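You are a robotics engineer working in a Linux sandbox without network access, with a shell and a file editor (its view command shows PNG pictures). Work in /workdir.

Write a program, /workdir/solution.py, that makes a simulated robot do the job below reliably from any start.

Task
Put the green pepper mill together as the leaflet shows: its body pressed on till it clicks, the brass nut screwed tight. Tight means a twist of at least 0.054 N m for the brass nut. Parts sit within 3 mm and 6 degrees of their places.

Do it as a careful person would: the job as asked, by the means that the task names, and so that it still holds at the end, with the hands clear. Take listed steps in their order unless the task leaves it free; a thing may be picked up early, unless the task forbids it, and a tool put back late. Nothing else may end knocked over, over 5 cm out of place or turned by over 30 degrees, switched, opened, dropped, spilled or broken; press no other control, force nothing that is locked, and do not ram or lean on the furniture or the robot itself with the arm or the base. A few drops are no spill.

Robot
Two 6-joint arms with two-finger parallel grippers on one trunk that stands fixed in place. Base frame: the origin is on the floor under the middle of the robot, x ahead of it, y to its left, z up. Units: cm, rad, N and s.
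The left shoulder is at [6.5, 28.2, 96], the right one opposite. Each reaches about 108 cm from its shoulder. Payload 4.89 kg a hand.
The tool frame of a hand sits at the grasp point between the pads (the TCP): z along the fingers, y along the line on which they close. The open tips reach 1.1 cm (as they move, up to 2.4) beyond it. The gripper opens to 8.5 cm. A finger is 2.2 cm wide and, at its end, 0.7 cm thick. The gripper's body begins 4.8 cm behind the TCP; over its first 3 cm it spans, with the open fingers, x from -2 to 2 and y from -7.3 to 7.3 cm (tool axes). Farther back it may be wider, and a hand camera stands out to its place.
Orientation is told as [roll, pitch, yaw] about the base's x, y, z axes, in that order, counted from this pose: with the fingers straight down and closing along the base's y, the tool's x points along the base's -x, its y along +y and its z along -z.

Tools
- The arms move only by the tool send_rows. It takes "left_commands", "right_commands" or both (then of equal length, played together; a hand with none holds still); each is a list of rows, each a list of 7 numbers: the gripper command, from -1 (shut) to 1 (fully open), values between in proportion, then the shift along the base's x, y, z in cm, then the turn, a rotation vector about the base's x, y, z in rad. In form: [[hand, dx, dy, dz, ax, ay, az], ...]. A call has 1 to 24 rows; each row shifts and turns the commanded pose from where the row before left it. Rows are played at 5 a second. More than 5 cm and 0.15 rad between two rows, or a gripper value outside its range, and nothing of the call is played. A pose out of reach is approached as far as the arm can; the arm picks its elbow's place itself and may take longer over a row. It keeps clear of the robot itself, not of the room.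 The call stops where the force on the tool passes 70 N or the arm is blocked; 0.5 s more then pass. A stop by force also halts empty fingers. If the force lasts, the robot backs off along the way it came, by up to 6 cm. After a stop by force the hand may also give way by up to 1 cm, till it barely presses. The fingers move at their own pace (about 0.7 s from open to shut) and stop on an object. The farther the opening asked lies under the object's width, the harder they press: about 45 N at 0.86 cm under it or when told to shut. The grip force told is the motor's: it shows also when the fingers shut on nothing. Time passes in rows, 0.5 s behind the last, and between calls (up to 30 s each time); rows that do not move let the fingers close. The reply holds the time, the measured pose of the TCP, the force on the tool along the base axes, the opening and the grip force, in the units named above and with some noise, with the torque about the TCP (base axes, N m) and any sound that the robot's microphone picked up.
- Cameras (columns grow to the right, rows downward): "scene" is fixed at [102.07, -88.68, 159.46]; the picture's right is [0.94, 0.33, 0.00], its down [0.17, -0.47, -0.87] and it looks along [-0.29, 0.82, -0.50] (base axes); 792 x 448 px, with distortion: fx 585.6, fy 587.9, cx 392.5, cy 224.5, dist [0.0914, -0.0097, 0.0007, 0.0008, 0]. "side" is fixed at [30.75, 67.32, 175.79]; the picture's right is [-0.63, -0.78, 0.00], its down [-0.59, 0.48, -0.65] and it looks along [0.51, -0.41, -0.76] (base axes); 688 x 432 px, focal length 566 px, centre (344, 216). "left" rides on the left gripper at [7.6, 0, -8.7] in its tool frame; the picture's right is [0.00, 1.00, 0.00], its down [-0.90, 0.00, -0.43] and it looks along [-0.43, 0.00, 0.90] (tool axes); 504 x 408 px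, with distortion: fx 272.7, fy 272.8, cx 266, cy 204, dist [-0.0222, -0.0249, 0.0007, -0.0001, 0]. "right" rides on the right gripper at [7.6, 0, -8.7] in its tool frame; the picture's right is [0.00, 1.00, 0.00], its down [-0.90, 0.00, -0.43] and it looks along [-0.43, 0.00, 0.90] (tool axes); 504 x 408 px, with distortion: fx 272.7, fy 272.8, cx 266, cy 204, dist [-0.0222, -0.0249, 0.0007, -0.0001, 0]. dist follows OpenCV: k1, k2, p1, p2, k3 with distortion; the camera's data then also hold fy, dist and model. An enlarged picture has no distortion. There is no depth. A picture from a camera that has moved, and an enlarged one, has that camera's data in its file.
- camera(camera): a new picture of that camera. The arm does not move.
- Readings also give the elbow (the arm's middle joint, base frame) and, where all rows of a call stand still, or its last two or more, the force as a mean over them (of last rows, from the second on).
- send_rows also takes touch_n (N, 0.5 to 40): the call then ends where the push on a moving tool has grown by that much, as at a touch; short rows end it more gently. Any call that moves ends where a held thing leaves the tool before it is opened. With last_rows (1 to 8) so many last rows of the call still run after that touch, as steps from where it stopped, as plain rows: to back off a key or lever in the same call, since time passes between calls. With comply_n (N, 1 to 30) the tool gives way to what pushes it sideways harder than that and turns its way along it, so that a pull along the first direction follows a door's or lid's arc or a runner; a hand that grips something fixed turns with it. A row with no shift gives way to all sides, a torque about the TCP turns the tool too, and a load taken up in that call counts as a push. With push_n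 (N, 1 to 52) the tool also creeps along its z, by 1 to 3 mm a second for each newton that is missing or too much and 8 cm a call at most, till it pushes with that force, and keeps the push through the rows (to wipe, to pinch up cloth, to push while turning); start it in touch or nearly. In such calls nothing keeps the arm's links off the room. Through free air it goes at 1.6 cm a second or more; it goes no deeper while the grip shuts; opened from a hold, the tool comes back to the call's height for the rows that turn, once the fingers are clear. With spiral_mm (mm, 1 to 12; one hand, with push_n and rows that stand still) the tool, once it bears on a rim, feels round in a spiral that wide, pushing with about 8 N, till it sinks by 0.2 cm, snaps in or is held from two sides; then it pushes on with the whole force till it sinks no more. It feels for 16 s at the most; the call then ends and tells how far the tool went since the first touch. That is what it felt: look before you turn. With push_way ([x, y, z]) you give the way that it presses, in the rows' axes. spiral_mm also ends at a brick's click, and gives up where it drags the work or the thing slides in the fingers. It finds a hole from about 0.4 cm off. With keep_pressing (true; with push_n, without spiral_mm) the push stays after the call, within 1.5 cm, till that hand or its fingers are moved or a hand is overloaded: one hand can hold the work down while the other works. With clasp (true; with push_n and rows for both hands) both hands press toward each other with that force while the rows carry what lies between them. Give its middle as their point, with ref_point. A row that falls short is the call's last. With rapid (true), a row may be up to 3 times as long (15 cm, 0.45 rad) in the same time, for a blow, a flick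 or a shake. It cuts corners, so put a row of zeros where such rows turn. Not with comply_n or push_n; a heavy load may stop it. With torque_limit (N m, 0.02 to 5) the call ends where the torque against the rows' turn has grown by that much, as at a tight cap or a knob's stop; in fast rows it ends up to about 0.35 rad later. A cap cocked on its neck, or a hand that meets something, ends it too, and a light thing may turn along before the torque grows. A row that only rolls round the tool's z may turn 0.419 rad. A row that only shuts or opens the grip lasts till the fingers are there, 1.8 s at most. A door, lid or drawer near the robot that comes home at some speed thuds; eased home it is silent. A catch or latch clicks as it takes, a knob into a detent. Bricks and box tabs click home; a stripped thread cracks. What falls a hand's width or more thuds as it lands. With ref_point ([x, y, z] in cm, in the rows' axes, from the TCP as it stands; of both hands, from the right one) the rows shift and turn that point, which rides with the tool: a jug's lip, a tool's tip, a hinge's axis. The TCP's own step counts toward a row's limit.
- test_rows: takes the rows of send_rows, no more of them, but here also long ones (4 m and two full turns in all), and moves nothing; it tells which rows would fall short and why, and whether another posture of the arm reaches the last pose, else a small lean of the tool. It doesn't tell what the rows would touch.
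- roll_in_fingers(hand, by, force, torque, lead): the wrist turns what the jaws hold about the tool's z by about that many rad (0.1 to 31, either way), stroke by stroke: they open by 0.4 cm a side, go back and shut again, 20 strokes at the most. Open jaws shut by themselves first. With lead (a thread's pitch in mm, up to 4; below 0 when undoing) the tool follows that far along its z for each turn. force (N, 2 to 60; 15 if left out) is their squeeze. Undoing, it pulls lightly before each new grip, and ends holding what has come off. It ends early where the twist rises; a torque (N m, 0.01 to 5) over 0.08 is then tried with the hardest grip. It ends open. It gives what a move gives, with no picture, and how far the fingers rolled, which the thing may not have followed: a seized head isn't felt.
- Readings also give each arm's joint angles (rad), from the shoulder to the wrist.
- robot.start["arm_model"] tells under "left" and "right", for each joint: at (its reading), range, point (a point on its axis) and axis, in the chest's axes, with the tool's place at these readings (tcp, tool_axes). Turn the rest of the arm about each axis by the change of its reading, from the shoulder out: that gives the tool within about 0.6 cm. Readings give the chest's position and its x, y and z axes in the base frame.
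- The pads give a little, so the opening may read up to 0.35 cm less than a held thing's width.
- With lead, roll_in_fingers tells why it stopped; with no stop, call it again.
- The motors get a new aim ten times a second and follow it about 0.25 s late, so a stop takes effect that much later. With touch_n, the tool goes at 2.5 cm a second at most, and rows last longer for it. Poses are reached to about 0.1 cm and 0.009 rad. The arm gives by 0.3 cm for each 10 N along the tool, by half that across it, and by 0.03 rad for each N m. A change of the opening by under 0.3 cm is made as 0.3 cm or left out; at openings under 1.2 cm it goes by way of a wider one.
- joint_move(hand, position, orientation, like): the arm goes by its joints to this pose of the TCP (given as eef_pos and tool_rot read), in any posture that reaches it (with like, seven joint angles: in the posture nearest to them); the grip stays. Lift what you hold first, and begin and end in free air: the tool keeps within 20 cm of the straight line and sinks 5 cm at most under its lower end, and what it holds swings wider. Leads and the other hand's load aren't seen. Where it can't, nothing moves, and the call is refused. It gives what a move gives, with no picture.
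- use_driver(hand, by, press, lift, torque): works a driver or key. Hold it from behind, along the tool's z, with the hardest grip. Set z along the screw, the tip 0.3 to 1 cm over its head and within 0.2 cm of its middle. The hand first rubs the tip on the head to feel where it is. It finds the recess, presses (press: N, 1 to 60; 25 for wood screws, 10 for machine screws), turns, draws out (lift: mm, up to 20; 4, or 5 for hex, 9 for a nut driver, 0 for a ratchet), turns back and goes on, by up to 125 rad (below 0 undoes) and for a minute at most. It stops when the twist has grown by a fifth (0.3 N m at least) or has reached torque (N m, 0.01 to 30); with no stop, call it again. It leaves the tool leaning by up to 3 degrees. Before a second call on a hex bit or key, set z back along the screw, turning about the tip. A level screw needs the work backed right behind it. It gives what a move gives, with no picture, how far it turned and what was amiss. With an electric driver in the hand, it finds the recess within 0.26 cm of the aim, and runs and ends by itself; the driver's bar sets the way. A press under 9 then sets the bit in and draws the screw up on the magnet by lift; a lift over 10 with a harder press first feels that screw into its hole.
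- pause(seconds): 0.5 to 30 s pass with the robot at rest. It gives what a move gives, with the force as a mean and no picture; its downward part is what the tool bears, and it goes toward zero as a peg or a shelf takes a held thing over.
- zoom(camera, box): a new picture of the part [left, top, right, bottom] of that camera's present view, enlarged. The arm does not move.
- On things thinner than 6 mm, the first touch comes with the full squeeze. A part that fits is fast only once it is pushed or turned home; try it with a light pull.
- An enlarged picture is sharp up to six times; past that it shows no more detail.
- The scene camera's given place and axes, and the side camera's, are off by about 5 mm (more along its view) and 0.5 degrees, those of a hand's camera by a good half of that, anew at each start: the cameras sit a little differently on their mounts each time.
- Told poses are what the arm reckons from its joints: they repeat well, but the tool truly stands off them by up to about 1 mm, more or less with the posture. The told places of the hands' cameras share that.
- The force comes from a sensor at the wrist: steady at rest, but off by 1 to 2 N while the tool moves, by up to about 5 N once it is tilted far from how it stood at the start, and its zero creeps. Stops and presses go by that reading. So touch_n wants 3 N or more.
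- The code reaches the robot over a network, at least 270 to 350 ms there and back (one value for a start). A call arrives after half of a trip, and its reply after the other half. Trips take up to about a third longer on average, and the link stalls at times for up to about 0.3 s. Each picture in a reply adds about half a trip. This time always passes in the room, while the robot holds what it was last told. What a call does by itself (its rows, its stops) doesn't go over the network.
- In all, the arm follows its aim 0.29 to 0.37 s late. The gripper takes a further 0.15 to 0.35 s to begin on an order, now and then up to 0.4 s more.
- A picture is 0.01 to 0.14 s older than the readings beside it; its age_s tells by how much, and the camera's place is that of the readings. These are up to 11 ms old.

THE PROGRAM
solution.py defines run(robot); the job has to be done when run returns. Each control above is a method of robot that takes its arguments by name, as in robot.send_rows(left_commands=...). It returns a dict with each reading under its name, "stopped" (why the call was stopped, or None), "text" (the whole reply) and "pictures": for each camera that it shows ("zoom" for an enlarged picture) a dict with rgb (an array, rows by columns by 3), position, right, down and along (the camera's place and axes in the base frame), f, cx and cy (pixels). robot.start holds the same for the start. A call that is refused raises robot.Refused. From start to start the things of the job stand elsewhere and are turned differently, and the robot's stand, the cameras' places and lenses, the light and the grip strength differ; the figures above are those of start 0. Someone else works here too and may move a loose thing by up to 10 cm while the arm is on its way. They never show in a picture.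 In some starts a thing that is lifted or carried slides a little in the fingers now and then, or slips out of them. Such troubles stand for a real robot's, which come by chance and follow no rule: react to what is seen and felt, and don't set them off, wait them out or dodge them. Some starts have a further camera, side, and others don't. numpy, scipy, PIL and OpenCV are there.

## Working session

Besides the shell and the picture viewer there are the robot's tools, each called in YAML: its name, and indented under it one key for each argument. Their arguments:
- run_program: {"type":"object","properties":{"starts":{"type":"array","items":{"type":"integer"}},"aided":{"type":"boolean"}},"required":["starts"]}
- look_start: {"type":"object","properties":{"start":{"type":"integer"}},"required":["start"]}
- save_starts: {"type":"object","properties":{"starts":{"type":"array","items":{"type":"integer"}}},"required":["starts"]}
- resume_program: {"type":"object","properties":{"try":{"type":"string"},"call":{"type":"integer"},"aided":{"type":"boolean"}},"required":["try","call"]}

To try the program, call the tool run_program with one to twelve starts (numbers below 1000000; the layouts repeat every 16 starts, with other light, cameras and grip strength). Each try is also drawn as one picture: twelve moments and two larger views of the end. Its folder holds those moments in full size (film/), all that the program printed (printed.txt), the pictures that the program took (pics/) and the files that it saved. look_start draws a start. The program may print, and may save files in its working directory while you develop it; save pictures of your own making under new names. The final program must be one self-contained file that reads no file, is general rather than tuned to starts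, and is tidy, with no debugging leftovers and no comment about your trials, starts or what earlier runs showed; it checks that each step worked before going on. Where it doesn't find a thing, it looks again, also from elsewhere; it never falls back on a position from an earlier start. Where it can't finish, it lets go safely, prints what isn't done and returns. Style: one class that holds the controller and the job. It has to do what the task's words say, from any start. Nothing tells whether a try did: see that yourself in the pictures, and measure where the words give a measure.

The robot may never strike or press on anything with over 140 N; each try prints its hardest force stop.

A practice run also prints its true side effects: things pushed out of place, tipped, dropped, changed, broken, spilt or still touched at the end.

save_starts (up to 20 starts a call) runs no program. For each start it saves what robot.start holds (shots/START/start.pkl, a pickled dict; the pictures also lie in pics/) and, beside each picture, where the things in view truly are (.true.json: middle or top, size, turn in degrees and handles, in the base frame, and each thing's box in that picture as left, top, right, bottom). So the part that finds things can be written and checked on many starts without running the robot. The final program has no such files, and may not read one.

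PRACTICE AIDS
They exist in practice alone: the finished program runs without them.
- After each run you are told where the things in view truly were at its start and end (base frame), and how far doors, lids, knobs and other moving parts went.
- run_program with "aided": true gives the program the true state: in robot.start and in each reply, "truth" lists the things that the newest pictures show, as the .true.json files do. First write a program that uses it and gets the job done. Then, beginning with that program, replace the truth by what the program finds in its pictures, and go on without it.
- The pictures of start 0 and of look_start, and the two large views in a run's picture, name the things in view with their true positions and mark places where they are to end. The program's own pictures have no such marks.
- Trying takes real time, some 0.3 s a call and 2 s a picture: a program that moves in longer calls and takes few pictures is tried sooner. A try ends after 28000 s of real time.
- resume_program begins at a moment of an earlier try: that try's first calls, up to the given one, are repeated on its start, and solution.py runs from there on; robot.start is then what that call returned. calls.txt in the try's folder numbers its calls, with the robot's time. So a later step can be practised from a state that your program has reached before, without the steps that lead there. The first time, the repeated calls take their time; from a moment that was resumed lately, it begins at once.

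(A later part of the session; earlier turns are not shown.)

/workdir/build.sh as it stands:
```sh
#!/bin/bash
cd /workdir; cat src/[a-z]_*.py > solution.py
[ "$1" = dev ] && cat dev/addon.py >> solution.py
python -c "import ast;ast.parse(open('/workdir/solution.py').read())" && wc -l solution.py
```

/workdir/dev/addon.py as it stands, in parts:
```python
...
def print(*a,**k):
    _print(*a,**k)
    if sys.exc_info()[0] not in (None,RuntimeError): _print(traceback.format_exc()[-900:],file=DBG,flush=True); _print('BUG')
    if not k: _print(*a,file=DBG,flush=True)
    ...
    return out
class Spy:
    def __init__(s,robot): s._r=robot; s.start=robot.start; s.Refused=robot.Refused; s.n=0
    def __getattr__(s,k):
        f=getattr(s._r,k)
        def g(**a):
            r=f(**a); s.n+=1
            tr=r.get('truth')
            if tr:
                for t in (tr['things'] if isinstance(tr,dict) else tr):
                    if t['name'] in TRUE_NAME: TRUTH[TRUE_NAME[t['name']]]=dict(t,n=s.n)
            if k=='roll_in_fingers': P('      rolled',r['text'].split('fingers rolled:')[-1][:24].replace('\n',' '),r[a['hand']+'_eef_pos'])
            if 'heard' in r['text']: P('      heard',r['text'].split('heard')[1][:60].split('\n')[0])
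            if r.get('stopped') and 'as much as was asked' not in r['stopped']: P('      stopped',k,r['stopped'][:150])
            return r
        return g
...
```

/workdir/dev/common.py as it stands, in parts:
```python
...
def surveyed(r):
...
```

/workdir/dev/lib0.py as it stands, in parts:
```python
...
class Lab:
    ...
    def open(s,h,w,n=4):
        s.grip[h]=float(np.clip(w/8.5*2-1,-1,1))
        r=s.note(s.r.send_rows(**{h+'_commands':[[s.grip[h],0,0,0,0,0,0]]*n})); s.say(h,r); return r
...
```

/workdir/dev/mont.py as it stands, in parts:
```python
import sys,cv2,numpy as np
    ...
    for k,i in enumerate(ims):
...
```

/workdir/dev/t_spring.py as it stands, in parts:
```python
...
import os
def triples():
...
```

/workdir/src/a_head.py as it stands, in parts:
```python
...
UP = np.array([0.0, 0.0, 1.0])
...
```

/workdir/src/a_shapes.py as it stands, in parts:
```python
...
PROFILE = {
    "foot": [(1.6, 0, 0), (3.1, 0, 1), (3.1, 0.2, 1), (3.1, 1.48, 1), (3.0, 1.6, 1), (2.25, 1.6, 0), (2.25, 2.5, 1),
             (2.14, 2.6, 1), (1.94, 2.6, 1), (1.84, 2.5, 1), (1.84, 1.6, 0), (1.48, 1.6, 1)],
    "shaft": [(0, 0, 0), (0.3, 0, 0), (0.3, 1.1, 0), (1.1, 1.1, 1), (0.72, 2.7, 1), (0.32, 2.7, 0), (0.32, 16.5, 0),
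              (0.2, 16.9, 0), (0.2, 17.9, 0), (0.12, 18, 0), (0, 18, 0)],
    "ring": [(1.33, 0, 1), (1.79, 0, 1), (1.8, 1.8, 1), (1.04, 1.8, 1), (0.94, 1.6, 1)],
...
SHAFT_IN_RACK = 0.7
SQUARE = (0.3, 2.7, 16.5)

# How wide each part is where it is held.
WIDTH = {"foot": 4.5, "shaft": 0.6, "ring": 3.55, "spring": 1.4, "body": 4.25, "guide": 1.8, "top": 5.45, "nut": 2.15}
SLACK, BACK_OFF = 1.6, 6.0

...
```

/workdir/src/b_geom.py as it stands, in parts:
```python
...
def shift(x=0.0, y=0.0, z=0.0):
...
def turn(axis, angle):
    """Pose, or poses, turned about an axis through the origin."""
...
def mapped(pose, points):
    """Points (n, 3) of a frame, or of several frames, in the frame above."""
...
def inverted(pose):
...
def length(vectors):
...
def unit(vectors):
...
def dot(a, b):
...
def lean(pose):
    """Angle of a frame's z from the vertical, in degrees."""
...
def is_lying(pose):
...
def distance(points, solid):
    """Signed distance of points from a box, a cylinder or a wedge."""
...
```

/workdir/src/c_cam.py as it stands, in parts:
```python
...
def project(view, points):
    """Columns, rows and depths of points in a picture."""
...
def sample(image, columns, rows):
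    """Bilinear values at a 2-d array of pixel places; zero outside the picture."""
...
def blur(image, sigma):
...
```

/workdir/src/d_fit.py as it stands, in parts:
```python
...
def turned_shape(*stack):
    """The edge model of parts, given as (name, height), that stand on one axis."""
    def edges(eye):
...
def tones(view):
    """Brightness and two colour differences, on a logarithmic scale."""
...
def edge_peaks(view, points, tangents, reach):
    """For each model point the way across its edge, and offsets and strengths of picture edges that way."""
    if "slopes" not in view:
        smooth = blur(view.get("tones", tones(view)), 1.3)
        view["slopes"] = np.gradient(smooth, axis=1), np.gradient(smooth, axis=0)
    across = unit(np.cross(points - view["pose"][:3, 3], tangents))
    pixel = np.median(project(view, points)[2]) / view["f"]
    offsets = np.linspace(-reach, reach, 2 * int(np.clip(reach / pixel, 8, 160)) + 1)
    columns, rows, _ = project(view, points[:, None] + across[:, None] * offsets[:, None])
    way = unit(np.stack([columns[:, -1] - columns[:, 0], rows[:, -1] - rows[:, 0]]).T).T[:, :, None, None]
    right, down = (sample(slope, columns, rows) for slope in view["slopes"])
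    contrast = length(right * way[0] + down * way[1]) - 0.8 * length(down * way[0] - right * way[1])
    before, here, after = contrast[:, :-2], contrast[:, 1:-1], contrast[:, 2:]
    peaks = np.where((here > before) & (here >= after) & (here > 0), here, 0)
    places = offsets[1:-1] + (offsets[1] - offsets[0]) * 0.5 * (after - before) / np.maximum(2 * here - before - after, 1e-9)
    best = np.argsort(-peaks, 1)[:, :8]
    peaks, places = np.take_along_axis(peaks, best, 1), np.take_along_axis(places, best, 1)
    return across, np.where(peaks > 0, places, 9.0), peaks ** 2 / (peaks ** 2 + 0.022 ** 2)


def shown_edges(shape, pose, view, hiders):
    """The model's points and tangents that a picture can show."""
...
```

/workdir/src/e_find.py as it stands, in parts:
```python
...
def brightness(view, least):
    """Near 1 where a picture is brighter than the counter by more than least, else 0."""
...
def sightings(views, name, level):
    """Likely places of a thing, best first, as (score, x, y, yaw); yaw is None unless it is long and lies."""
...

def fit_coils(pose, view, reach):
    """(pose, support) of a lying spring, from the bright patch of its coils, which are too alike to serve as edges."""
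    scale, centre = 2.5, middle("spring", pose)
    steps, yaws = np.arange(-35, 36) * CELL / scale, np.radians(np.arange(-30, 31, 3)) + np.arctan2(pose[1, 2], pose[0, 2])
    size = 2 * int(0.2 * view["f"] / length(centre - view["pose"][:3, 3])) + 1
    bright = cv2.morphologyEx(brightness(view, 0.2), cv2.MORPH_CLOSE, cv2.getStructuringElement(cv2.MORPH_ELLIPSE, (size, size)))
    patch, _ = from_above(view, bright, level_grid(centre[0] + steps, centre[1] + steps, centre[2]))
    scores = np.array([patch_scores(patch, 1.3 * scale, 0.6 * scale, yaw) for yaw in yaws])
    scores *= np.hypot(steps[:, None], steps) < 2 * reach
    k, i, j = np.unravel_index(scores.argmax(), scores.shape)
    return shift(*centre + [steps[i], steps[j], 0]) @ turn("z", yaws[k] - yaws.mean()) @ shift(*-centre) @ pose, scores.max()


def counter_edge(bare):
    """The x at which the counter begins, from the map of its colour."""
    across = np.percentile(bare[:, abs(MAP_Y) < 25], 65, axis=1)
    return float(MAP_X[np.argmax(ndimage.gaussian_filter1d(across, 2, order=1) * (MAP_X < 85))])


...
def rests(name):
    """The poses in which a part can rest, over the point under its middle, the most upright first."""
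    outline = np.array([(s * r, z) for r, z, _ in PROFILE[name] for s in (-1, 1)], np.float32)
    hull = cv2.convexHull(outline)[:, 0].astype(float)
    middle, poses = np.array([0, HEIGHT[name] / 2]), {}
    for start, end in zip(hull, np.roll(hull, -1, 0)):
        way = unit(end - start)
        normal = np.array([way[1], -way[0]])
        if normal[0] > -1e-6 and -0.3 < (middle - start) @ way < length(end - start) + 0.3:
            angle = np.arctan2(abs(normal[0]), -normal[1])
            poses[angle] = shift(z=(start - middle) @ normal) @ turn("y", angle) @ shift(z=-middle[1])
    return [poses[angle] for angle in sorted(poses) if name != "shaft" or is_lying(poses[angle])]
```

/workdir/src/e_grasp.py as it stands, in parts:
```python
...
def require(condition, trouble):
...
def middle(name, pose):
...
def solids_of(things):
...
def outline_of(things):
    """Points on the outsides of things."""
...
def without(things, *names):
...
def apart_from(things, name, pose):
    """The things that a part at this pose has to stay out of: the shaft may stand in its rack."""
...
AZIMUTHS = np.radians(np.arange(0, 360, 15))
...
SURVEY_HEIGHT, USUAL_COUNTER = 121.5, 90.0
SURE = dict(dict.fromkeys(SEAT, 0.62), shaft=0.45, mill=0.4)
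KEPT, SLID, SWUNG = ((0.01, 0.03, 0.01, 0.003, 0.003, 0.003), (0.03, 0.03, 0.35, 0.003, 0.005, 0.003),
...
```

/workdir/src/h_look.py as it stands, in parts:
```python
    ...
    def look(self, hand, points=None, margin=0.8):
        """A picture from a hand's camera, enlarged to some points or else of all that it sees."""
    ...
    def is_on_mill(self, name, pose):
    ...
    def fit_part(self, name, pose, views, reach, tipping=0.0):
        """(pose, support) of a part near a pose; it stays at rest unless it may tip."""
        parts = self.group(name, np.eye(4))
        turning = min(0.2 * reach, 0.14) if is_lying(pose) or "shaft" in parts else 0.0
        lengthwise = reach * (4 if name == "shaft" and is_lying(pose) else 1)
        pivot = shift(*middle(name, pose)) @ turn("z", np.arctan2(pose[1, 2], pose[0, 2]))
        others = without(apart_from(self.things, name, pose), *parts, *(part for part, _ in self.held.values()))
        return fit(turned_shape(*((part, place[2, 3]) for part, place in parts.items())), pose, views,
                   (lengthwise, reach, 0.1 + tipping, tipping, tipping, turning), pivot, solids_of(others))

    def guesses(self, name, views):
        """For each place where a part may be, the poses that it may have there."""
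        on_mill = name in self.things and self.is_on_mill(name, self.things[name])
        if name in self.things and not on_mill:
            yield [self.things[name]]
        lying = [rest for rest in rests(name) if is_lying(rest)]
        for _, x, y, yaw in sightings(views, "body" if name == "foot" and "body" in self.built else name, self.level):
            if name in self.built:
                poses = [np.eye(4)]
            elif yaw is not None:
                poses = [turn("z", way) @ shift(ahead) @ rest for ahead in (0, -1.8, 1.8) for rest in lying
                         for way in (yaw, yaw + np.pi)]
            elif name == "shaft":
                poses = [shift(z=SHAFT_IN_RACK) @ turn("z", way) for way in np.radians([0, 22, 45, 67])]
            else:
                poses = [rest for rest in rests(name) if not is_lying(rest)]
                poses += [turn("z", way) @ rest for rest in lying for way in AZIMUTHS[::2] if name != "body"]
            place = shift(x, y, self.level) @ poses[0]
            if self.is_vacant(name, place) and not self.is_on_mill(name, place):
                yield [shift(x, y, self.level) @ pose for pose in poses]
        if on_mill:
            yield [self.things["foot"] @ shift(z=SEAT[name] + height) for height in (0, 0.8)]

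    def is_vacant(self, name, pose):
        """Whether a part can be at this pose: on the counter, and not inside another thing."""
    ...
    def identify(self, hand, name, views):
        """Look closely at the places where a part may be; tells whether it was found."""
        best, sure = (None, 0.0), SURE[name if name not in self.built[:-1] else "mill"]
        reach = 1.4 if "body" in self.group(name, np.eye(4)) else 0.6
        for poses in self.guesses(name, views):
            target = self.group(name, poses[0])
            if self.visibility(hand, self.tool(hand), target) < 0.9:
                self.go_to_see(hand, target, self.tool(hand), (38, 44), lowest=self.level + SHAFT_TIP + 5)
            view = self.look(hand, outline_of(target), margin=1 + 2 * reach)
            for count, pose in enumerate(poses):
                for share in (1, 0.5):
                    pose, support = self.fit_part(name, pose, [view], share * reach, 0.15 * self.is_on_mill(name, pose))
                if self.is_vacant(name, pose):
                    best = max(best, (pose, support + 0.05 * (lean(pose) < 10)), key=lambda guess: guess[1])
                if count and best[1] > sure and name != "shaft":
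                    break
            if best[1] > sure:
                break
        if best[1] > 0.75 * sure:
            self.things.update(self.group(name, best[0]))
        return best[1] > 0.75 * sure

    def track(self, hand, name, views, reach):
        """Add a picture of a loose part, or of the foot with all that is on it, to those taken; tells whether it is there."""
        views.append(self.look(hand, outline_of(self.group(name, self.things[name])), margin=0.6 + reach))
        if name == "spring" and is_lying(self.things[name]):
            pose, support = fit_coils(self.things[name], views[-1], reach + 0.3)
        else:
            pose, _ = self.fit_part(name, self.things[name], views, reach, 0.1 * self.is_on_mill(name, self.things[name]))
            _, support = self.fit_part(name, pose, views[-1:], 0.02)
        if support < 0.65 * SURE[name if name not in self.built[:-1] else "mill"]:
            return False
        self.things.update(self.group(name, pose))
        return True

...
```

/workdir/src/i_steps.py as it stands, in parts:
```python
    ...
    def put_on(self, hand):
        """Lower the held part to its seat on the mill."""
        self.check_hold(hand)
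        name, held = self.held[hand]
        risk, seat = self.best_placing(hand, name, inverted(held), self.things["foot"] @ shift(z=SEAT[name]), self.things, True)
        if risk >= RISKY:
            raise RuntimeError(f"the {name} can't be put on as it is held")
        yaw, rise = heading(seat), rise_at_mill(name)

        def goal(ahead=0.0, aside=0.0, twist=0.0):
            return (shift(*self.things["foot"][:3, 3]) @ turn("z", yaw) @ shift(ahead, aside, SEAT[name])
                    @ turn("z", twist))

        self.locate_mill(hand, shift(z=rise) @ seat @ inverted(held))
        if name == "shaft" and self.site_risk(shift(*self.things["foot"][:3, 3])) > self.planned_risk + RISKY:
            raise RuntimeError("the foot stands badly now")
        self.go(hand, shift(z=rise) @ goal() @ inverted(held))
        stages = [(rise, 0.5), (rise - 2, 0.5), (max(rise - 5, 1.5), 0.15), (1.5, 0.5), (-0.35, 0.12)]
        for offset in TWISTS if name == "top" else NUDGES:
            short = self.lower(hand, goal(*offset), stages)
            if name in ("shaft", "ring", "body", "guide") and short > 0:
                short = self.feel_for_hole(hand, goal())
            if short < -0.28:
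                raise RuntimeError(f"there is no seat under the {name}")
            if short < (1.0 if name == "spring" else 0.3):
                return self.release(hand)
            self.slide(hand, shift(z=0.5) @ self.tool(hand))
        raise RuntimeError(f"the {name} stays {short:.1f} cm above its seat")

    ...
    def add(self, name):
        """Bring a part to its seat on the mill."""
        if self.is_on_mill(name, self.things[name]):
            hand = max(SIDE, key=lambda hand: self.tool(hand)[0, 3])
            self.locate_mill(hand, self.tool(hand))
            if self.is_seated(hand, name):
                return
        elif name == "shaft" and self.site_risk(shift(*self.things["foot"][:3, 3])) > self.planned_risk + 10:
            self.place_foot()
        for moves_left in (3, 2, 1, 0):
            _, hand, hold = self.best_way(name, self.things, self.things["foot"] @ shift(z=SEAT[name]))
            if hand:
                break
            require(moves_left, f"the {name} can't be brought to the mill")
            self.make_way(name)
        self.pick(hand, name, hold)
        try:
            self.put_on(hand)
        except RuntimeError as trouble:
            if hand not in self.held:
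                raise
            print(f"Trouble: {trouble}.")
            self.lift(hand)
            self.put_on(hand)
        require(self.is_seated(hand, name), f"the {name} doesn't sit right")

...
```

View /workdir/pics/a.png

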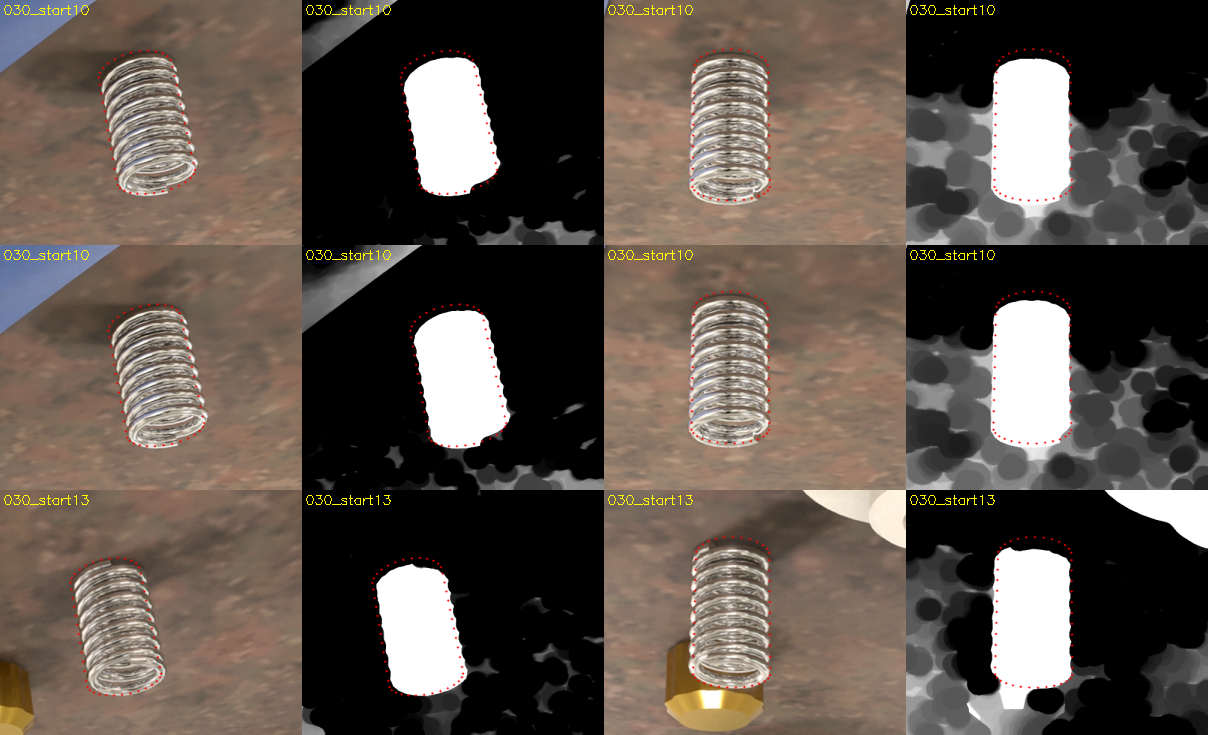

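```bash
cd /workdir; cat > /tmp/t.py <<'EOF'
exec(open('/workdir/dev/t_spring.py').read())
sh=turned_shape(('spring',0.))
def patch(view,centre,least):
    size = 2 * int(0.2 * view["f"] / length(centre - view["pose"][:3, 3])) + 1
    return cv2.morphologyEx(brightness(view, least), cv2.MORPH_CLOSE, cv2.getStructuringElement(cv2.MORPH_ELLIPSE, (size, size)))
def fit_c(pose,views,reach,least=.2,bands=(.08,.2,.32),up=.1):
    centre=middle('spring',pose)
    steps=np.linspace(-2*reach,2*reach,25)
    trials=np.array([shift(x,y)@pose for x in steps for y in steps])
    tot=0;n=0
    for v in views:
        pts,tan=shown_edges(sh,pose,v,())
        out=unit(np.cross(pts-v['pose'][:3,3],tan)); out*=np.sign(dot(out,pts-centre))[:,None]
        b=patch(v,centre,least)
        for d in bands:
            for s in(-1,1):
                c,r,_=project(v,mapped(trials@inverted(pose),pts+s*d*out)+up*UP)
                tot=tot-s*sample(b,c,r).sum(1)
            n+=len(pts)
    return trials[tot.argmax()],tot.max()/n
T=[t for t in triples() if len(t[1])>=2]
for least,up in ((.2,0),(.2,.1),(.35,.1),(.35,.15),(.5,.1)):
  E=[]
  for r,vs in T:
    c=np.array(vs[0]['truth']['spring']['centre']); lev=vs[0]['things']['rack'][2,3]; p=shift(c[0]+.3,c[1]-.3,lev)
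    way=unit((c-vs[-1]['pose'][:3,3])*[1,1,0]); side=np.cross(UP,way)
    f=lambda q:[(middle('spring',q[0])-c)@way,(middle('spring',q[0])-c)@side,q[1]]
    k=dict(least=least,up=up)
    a=fit_c(p,vs[:1],.5,**k); b=fit_c(a[0],vs[:2],.3,**k); d=fit_c(b[0],vs,.2,**k); e=fit_c(b[0],vs[-1:],.3,**k)
    E.append(f(a)+f(b)+f(d)+f(e))
  E=np.array(E); print(least,up,'\n mean',E.mean(0),'\n sd  ',E.std(0),'\n max ',abs(E).max(0),'min sup',E[:,2::3].min(0))
  if (least,up)==(.35,.1): print(np.c_[[v[0]['things']['rack'][2,3] for _,v in T],E[:,[0,3,6,9]]].T)
EOF
python /tmp/t.py
```

```text
0.2 0 
 mean [ 0.08 -0.02  0.89  0.08 -0.02  0.87  0.1  -0.02  0.83  0.26 -0.03  0.76] 
 sd   [0.15 0.11 0.11 0.17 0.13 0.08 0.17 0.13 0.09 0.26 0.12 0.13] 
 max  [0.28 0.27 1.   0.35 0.27 0.98 0.42 0.3  0.96 0.79 0.24 0.91] min sup [0.52 0.64 0.51 0.31]
0.2 0.1 
 mean [ 0.02 -0.05  0.88  0.02 -0.03  0.86  0.03 -0.03  0.82  0.07 -0.03  0.74] 
 sd   [0.18 0.13 0.11 0.17 0.11 0.08 0.16 0.12 0.08 0.24 0.12 0.12] 
 max  [0.28 0.27 1.   0.29 0.24 0.99 0.27 0.24 0.93 0.5  0.24 0.9 ] min sup [0.53 0.64 0.52 0.31]
0.35 0.1 
 mean [ 0.01 -0.06  0.9   0.02 -0.03  0.88  0.02 -0.03  0.86  0.04 -0.03  0.81] 
 sd   [0.17 0.12 0.11 0.17 0.12 0.08 0.17 0.11 0.07 0.23 0.11 0.1 ] 
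 max  [0.3  0.27 1.   0.29 0.32 0.98 0.29 0.24 0.96 0.5  0.24 0.96] min sup [0.46 0.65 0.61 0.43]
[[90.06 90.01 90.21 90.21 90.13 90.02 90.02 90.05 90.   89.92 89.92 90.03 90.01 90.07 90.11 90.11 90.08 90.03 90.14 90.14 90.14 90.14 90.14 89.99 89.99 90.02]
 [-0.18  0.2   0.12  0.28 -0.11  0.22  0.21 -0.3  -0.27  0.13  0.21 -0.14  0.03  0.06  0.07  0.15 -0.1  -0.21 -0.04 -0.14 -0.22  0.17  0.17 -0.18 -0.01  0.21]
 [-0.29  0.09  0.07  0.23 -0.19  0.17  0.21 -0.26 -0.27  0.18  0.21  0.02  0.14  0.06  0.07  0.11 -0.1  -0.23  0.02 -0.01 -0.04  0.17  0.15 -0.22  0.    0.25]
 [-0.29  0.07  0.07  0.23 -0.19  0.17  0.21 -0.17 -0.27  0.18  0.22  0.05  0.16  0.06  0.07  0.11 -0.12 -0.26 -0.01 -0.01 -0.01  0.17  0.15 -0.24  0.    0.24]
 [-0.4   0.13  0.07  0.28 -0.46  0.08  0.16  0.02 -0.17  0.18  0.27  0.06  0.39 -0.05  0.07  0.11 -0.32 -0.16  0.02  0.04  0.06  0.32  0.12 -0.25 -0.05  0.5 ]]
0.35 0.15 
 mean [-0.05 -0.07  0.89 -0.01 -0.04  0.86 -0.01 -0.04  0.84 -0.06 -0.02  0.8 ] 
 sd   [0.21 0.14 0.1  0.15 0.13 0.08 0.16 0.12 0.07 0.26 0.1  0.1 ] 
 max  [0.36 0.33 0.98 0.3  0.32 0.96 0.3  0.32 0.92 0.59 0.22 0.95] min sup [0.46 0.65 0.6  0.42]
0.5 0.1 
 mean [ 0.02 -0.06  0.84  0.04 -0.03  0.84  0.04 -0.03  0.83  0.07 -0.03  0.82] 
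 sd   [0.18 0.13 0.15 0.16 0.12 0.13 0.16 0.12 0.11 0.21 0.11 0.1 ] 
 max  [0.36 0.29 0.99 0.32 0.32 0.97 0.29 0.32 0.96 0.54 0.22 0.98] min sup [0.38 0.44 0.51 0.46]
```

```bash
cd /workdir; for r in runs/02[67]_start* runs/030_start*; do awk -v r=$(basename $r) '/== /{step=$NF} /lowered, short|felt, short/{for(i=1;i<=NF;i++) if($i=="short") s=$(i+1); if (s>0.2||s<-0.2) print r, step, $2, s}' $r/dbg.txt; done | tr '\n' ';'; echo; grep -h "seated" runs/02[67]_start*/dbg.txt runs/030_start*/dbg.txt | awk '{print $3,$4,$6}' | sort | awk '{a[$1]=a[$1]" "$3} END{for(k in a) print k,a[k]}' | tr -d '[]'
```

```text
026_start0 spring lowered, 0.24;026_start1 shaft lowered, 1.85;026_start1 shaft lowered, 1.84;026_start1 shaft lowered, 1.86;026_start1 shaft lowered, 1.86;026_start1 shaft lowered, 1.85;026_start1 shaft lowered, 1.85;026_start2 body lowered, 0.64;026_start2 body lowered, 0.63;026_start2 top lowered, 2.62;026_start2 top lowered, 2.58;026_start3 ring lowered, 0.85;026_start3 top lowered, 2.62;026_start3 top lowered, 2.69;026_start3 top lowered, 2.61;026_start4 spring lowered, 0.33;026_start5 spring lowered, 3.90;027_start1 ring lowered, 0.79;027_start1 top lowered, 2.38;027_start4 ring lowered, 0.72;027_start4 ring lowered, 0.72;027_start4 ring lowered, 0.86;027_start4 ring lowered, 0.71;027_start4 ring lowered, 0.70;027_start4 ring lowered, 0.76;027_start4 ring lowered, 0.77;027_start4 spring lowered, 0.72;027_start4 body P(' {r:.2f}',s.reading[hand+'_wrist_force'],goal[:3,3]);;027_start6 spring lowered, 0.29;027_start6 top lowered, 2.48;027_start6 top lowered, 2.66;027_start6 top lowered, 2.68;027_start7 top lowered, 2.61;027_start7 top lowered, 2.64;027_start8 guide lowered, 0.94;027_start8 guide lowered, 1.04;027_start8 top lowered, 2.62;027_start8 top lowered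, 2.51;030_start11 guide lowered, 0.97;030_start11 top lowered, 2.52;030_start12 guide lowered, 1.03;030_start12 top lowered, 2.60;030_start13 spring lowered, 14.91;030_start13 spring lowered, 14.91;030_start13 spring lowered, 14.92;030_start13 spring lowered, 14.91;030_start13 spring lowered, 14.94;030_start13 spring lowered, 14.91;030_start13 spring lowered, 14.93;030_start13 spring lowered, 14.92;030_start13 spring lowered, 14.94;030_start13 spring lowered, 14.95;030_start13 spring lowered, 14.94;030_start13 spring lowered, 14.94;030_start13 spring lowered, -0.46;030_start13 spring lowered, 14.93;030_start13 spring lowered, 14.93;030_start13 guide lowered, 1.05;030_start13 top lowered, 2.61;030_start14 top lowered, 2.53;030_start15 top lowered, 2.52;030_start15 top lowered, 2.62;030_start15 top lowered, 2.54;030_start9 spring lowered, 15.02;030_start9 body lowered, 14.82;030_start9 body lowered, 14.91;030_start9 body lowered, 14.88;030_start9 body lowered, 14.90;030_start9 body lowered, 14.84;030_start9 body lowered, 14.89;030_start9 body lowered, 14.81;030_start9 body lowered, 14.90;030_start9 body lowered, 14.88;030_start9 body lowered, 14.90;030_start9 body lowered, 14.91;030_start9 body lowered, 14.91;030_start9 body lowered, 14.90;030_start9 body lowered, 2.15;030_start9 body lowered, 2.13;030_start9 body lowered, 2.18;030_start9 body lowered, 2.17;030_start9 body lowered, 2.12;030_start9 body lowered, 2.15;030_start9 body lowered, 2.11;030_start9 body lowered, 2.12;030_start9 body lowered, 2.12;030_start9 body lowered, 2.15;030_start9 body lowered, 2.12;030_start9 body lowered, 2.05;030_start9 body lowered, 2.15;030_start9 body lowered, 2.16;030_start9 body lowered, 2.13;030_start9 body lowered, 2.16;030_start9 body lowered, 2.16;030_start9 body lowered, 2.10;030_start9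 body lowered, 2.11;030_start9 body lowered, 2.12;030_start9 body lowered, 2.16;030_start9 body lowered, 2.14;030_start9 body lowered, 2.11;030_start9 body lowered, 2.17;030_start9 body lowered, 2.17;030_start9 body lowered, 2.15;030_start9 body lowered, 2.16;030_start9 body lowered, 2.19;030_start9 body lowered, 2.14;030_start9 body lowered, 2.10;030_start9 body lowered, 2.12;030_start9 body lowered, 2.13;030_start9 body lowered, 2.15;030_start9 body lowered, 2.14;030_start9 body lowered, 2.13;030_start9 body lowered, 2.14;030_start9 body lowered, 2.17;030_start9 body lowered, 2.19;030_start9 body lowered, 2.17;030_start9 body lowered, 2.15;030_start9 body lowered, 2.14;030_start9 body lowered, 2.04;030_start9 body lowered, 2.07;030_start9 body lowered, 2.12;030_start9 body lowered, 2.10;030_start9 body lowered, 2.09;030_start9 body lowered, 2.12;
guide  0.67 0.71 0.73 0.75 0.76 0.77 0.78 0.78 0.78 0.78 0.79 0.79 0.83 0.8
shaft  0.45 0.54 0.55 0.55 0.56 0.57 0.57 0.57 0.58 0.59 0.59 0.62 0.66 0.67 0.68 0.68 0.6 0.72
nut  0.72 0.73 0.74 0.74 0.75 0.75 0.76 0.77 0.77 0.77 0.78 0.78 0.79 0.79
body  0.62 0.65 0.65 0.68 0.71 0.71 0.72 0.73 0.76 0.7 0.7 0.81 0.82 0.8 0.8
ring  0.87 0.88 0.89 0.91 0.91 0.92 0.92 0.93 0.93 0.93 0.93 0.93 0.94 0.95 0.95 0.95 0.96 0.96
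top  0.64 0.65 0.65 0.66 0.69 0.69 0.72 0.72 0.73 0.79 0.79 0.81 0.82 0.86
spring  0.65 0.71 0.73 0.73 0.76 0.76 0.77 0.77 0.78 0.82 0.83 0.84 0.85 0.87 0.8 0.8 0.8
```

```bash
cd /workdir; python - <<'EOF'
import re
def sub(f,a,b):
    s=open(f).read(); assert s.count(a)==1,(f,a,s.count(a)); open(f,'w').write(s.replace(a,b))
s=open('src/e_find.py').read()
a=s.index('def fit_coils'); b=s.index('def counter_edge')
s=s[:a]+'''def coil_contrast(view, pose, moves, hiders):
    """For each move of the spring, how much brighter a picture is inside its outline than outside, point by point."""
    eye, centre = view["pose"][:3, 3], middle("spring", pose)
    points, tangents = shown_edges(turned_shape(("spring", 0.0)), pose, view, hiders)
    if len(points) < 12:
        return np.zeros((len(moves), 0))
    if "coils" not in view:
        size = 2 * int(0.2 * view["f"] / length(centre - eye)) + 1
        gap = cv2.getStructuringElement(cv2.MORPH_ELLIPSE, (size, size))
        view["coils"] = cv2.morphologyEx(brightness(view, 0.35), cv2.MORPH_CLOSE, gap)
    outward = unit(np.cross(points - eye, tangents))
    outward *= np.sign(dot(outward, points - centre))[:, None]
    bands = (np.vstack([points + side * way * outward for way in (0.08, 0.2, 0.32)]) for side in (-1, 1))
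    inner, outer = (sample(view["coils"], *project(view, mapped(moves, band + COIL_SHADE * UP))[:2]) for band in bands)
    return inner - outer


def fit_coils(pose, views, reach, hiders):
    """(pose, support) of the resting spring, from its bright patch: its coils are too alike to serve as edges."""
    for span in (2 * reach, 0.4 * reach):
        centre, steps = middle("spring", pose), np.linspace(-span, span, 11)
        turns = turn("z", steps[2:-2] / 2 if is_lying(pose) else [0.0]) @ shift(*-centre)
        moves = np.concatenate([shift(*centre + [x, y, 0]) @ turns for x in steps for y in steps])
        contrast = np.hstack([coil_contrast(view, pose, moves, hiders) for view in views])
        if not contrast.size:
            return pose, np.nan
        pose = moves[contrast.mean(1).argmax()] @ pose
    return pose, contrast.mean(1).max()


'''+s[b:]
open('src/e_find.py','w').write(s)
sub('src/a_shapes.py','SQUARE = (0.3, 2.7, 16.5)\n','SQUARE = (0.3, 2.7, 16.5)\n\n# The spring\'s underside is dark, so its bright patch lies this much higher than it does.\nCOIL_SHADE = 0.1\n')
sub('src/d_fit.py','blur(view.get("tones", tones(view)), 1.3)','blur(tones(view), 1.3)')
sub('src/h_look.py','''        others = without(apart_from(self.things, name, pose), *parts, *(part for part, _ in self.held.values()))
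''','''        others = without(apart_from(self.things, name, pose), *parts, *(part for part, _ in self.held.values()))
        if name == "spring" and not tipping:
            return fit_coils(pose, views, reach, solids_of(others))
''')
sub('src/h_look.py','''        if name == "spring" and is_lying(self.things[name]):
            pose, support = fit_coils(self.things[name], views[-1], reach + 0.3)
        else:
            pose, _ = self.fit_part(name, self.things[name], views, reach, 0.1 * self.is_on_mill(name, self.things[name]))
            _, support = self.fit_part(name, pose, views[-1:], 0.02)
''','''        tipping = 0.1 * self.is_on_mill(name, self.things[name])
        pose, _ = self.fit_part(name, self.things[name], views, reach, tipping)
        _, support = self.fit_part(name, pose, views[-1:], 0.02, 0.05 * tipping)
''')
sub('src/h_look.py','''            view = self.look(hand, outline_of(target), margin=1 + 2 * reach)
''','''            close = [self.look(hand, outline_of(target), margin=1 + 2 * reach), *(views if name == "spring" else ())]
''')
sub('src/h_look.py','pose, [view], share * reach','pose, close, share * reach')
sub('src/h_look.py','if count and best[1] > sure and name != "shaft":','if count and best[1] > sure and name not in ("shaft", "spring"):')
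sub('src/e_grasp.py','shaft=0.45, mill=0.4)','shaft=0.45, spring=0.5, mill=0.4)')
sub('src/i_steps.py','''            if short < -0.28:
                raise RuntimeError(f"there is no seat under the {name}")
''','''            require(short > -0.28, f"there is no seat under the {name}")
            require(short < 3.2, f"the {name} doesn't go onto the shaft")
''')
sub('src/i_steps.py','''            if hand not in self.held:
                raise
            print''','''            if hand not in self.held or name == "spring":
                raise
            print''')
s=open('dev/addon.py').read()
s=s.replace('class Spy:','''_fc=fit_coils
def fit_coils(*a):
    out=_fc(*a); FITS.append(out[1]); return out
class Spy:''')
open('dev/addon.py','w').write(s)
EOF
./build.sh dev; cat > /tmp/t.py <<'EOF'
exec(open('/workdir/dev/common.py').read())
import os
runs=sorted(glob.glob('/workdir/runs/027_start*')+glob.glob('/workdir/runs/030_start*'))
for r in runs:
    r=os.path.basename(r); L,V=surveyed(r)
    ids=[v for v in L if v['tag']=='identify']
    k=next(i for i,v in enumerate(L) if v['tag']=='identify' and 'nut' in v['things']); v=L[k]
    lev=v['things']['rack'][2,3]; c=np.array(v['truth']['spring']['centre']); hid=solids_of(v['things'])
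    t=time.time()
    out=[]
    for sc,x,y,_ in sightings(V,'spring',lev):
        p=shift(x,y,lev)
        if min(distance(middle('spring',p),s) for s in solids_of(without(v['things'],'rack')))<0: continue
        res=[]
        for q in [p]+[p@turn('z',a)@rests('spring')[1] for a in AZIMUTHS[:12:2]]:
            for reach in (.6,.3): q,s=fit_coils(q,[v]+V,reach,hid)
            res.append((s,q))
        out.append(f"up {res[0][0]:.2f} lying {max(s for s,_ in res[1:]):.2f} err {middle('spring',res[0][1])-c}")
        if len(out)==2: break
    print(r,' | '.join(out),f'{time.time()-t:.1f}s')
EOF
python /tmp/t.py
```

```text
1828 solution.py
027_start1 up 0.50 lying 0.25 err [-0.03 -0.15  0.05] | up 0.23 lying 0.28 err [-8.38 46.79  0.05] 3.5s
027_start4 up 0.25 lying 0.17 err [ 0.18 -0.02 -0.  ] | up 0.35 lying nan err [ -3.21 -16.62  -0.  ] 3.3s
027_start5 up 0.41 lying 0.20 err [ 0.05  0.07 -0.08] | up 0.01 lying 0.01 err [45.61 18.46 -0.08] 4.6s
027_start6 up 0.55 lying 0.24 err [-0.05 -0.15  0.03] | up 0.03 lying 0.07 err [40.14  4.83  0.03] 5.4s
027_start7 up 0.45 lying 0.22 err [ 0.07 -0.    0.01] | up 0.04 lying 0.07 err [-2.53 46.83  0.01] 5.3s
027_start8 up 0.44 lying 0.17 err [-0.05  0.05  0.07] | up 0.01 lying 0.01 err [45.41 12.65  0.07] 5.4s
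030_start10 up 0.43 lying 0.24 err [ 0.22 -0.17  0.11] | up 0.08 lying 0.11 err [ 2.73 61.59  0.11] 5.0s
030_start11 up 0.46 lying 0.26 err [ 0.03 -0.08  0.08] | up 0.30 lying nan err [-4.49  8.57  0.08] 4.6s
030_start12 up 0.41 lying 0.24 err [ 0.04 -0.2   0.03] | up 0.11 lying 0.17 err [-5.29 52.53  0.03] 5.8s
030_start13 up 0.41 lying 0.19 err [0.07 0.15 0.14] | up 0.03 lying 0.02 err [10.99 38.25  0.14] 7.5s
030_start14 up 0.37 lying 0.26 err [-0.06 -0.05 -0.01] | up 0.37 lying nan err [-5.59  4.82 -0.01] 5.5s
030_start15 up 0.46 lying 0.22 err [-0.03  0.03 -0.01] | up 0.03 lying 0.06 err [-0.41 38.1  -0.01] 7.5s
030_start9 up 0.43 lying 0.23 err [ 0.08 -0.09  0.02] | up 0.00 lying 0.00 err [32.49 31.67  0.02] 7.3s
```

```bash
cd /workdir; cat dev/sub.py; python - <<'EOF'
def sub(f,a,b):
    s=open(f).read(); assert s.count(a)==1,(f,a,s.count(a)); open(f,'w').write(s.replace(a,b))
sub('src/h_look.py','''            close = [self.look(hand, outline_of(target), margin=1 + 2 * reach), *(views if name == "spring" else ())]
''','''            view = self.look(hand, outline_of(target), margin=1 + 2 * reach)
''')
sub('src/h_look.py','pose, close, share * reach','pose, [view], share * reach')
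sub('src/h_look.py','if count and best[1] > sure and name not in ("shaft", "spring"):','if count and best[1] > sure and name != "shaft":')
sub('src/h_look.py','''            place = shift(x, y, self.level) @ poses[0]
            if self.is_vacant(name, place) and not self.is_on_mill(name, place):
                yield [shift(x, y, self.level) @ pose for pose in poses]
''','''            poses = [shift(x, y, self.level) @ pose for pose in poses]
            if self.is_vacant(name, poses[0]) and not self.is_on_mill(name, poses[0]):
                if name == "spring":
                    fits = [self.fit_part(name, pose, views, 0.6) for pose in poses[:1] + poses[2:8]]
                    poses = [fits[np.argmax(np.nan_to_num([support for _, support in fits]))][0]]
                yield poses
''')
EOF
./build.sh dev; python - <<'EOF'
exec(open('/workdir/dev/common.py').read())
for n in PROFILE: print(n,[round(lean(r)) for r in rests(n)])
EOF
```

```text
def sub(f,*pairs):
    s=open(f).read()
    for a,b in pairs:
        assert a in s,(f,a)
        s=s.replace(a,b)
    open(f,'w').write(s)
1831 solution.py
foot [0, 90, 180]
shaft [93]
ring [0, 90, 180]
spring [0, 90, 180]
body [0, 91, 180]
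guide [0, 43, 67, 90, 138, 180]
top [0, 80, 102, 133, 163, 178]
nut [0, 89, 128, 180]
```

```bash
cd /workdir; cat > /tmp/e.py <<'EOF'
import sys; sys.path.insert(0,'/workdir/dev')
from sub import sub
sub('src/e_find.py',('''    return [poses[angle] for angle in sorted(poses) if name != "shaft" or is_lying(poses[angle])]''',
'''    poses = [poses[angle] for angle in sorted(poses)]
    return {"shaft": list(filter(is_lying, poses)), "spring": poses[:2]}.get(name, poses)'''))
sub('src/h_look.py',('for pose in poses[:1] + poses[2:8]]','for pose in poses]'))
EOF
python /tmp/e.py; ./build.sh dev
```

```text
1832 solution.py
```

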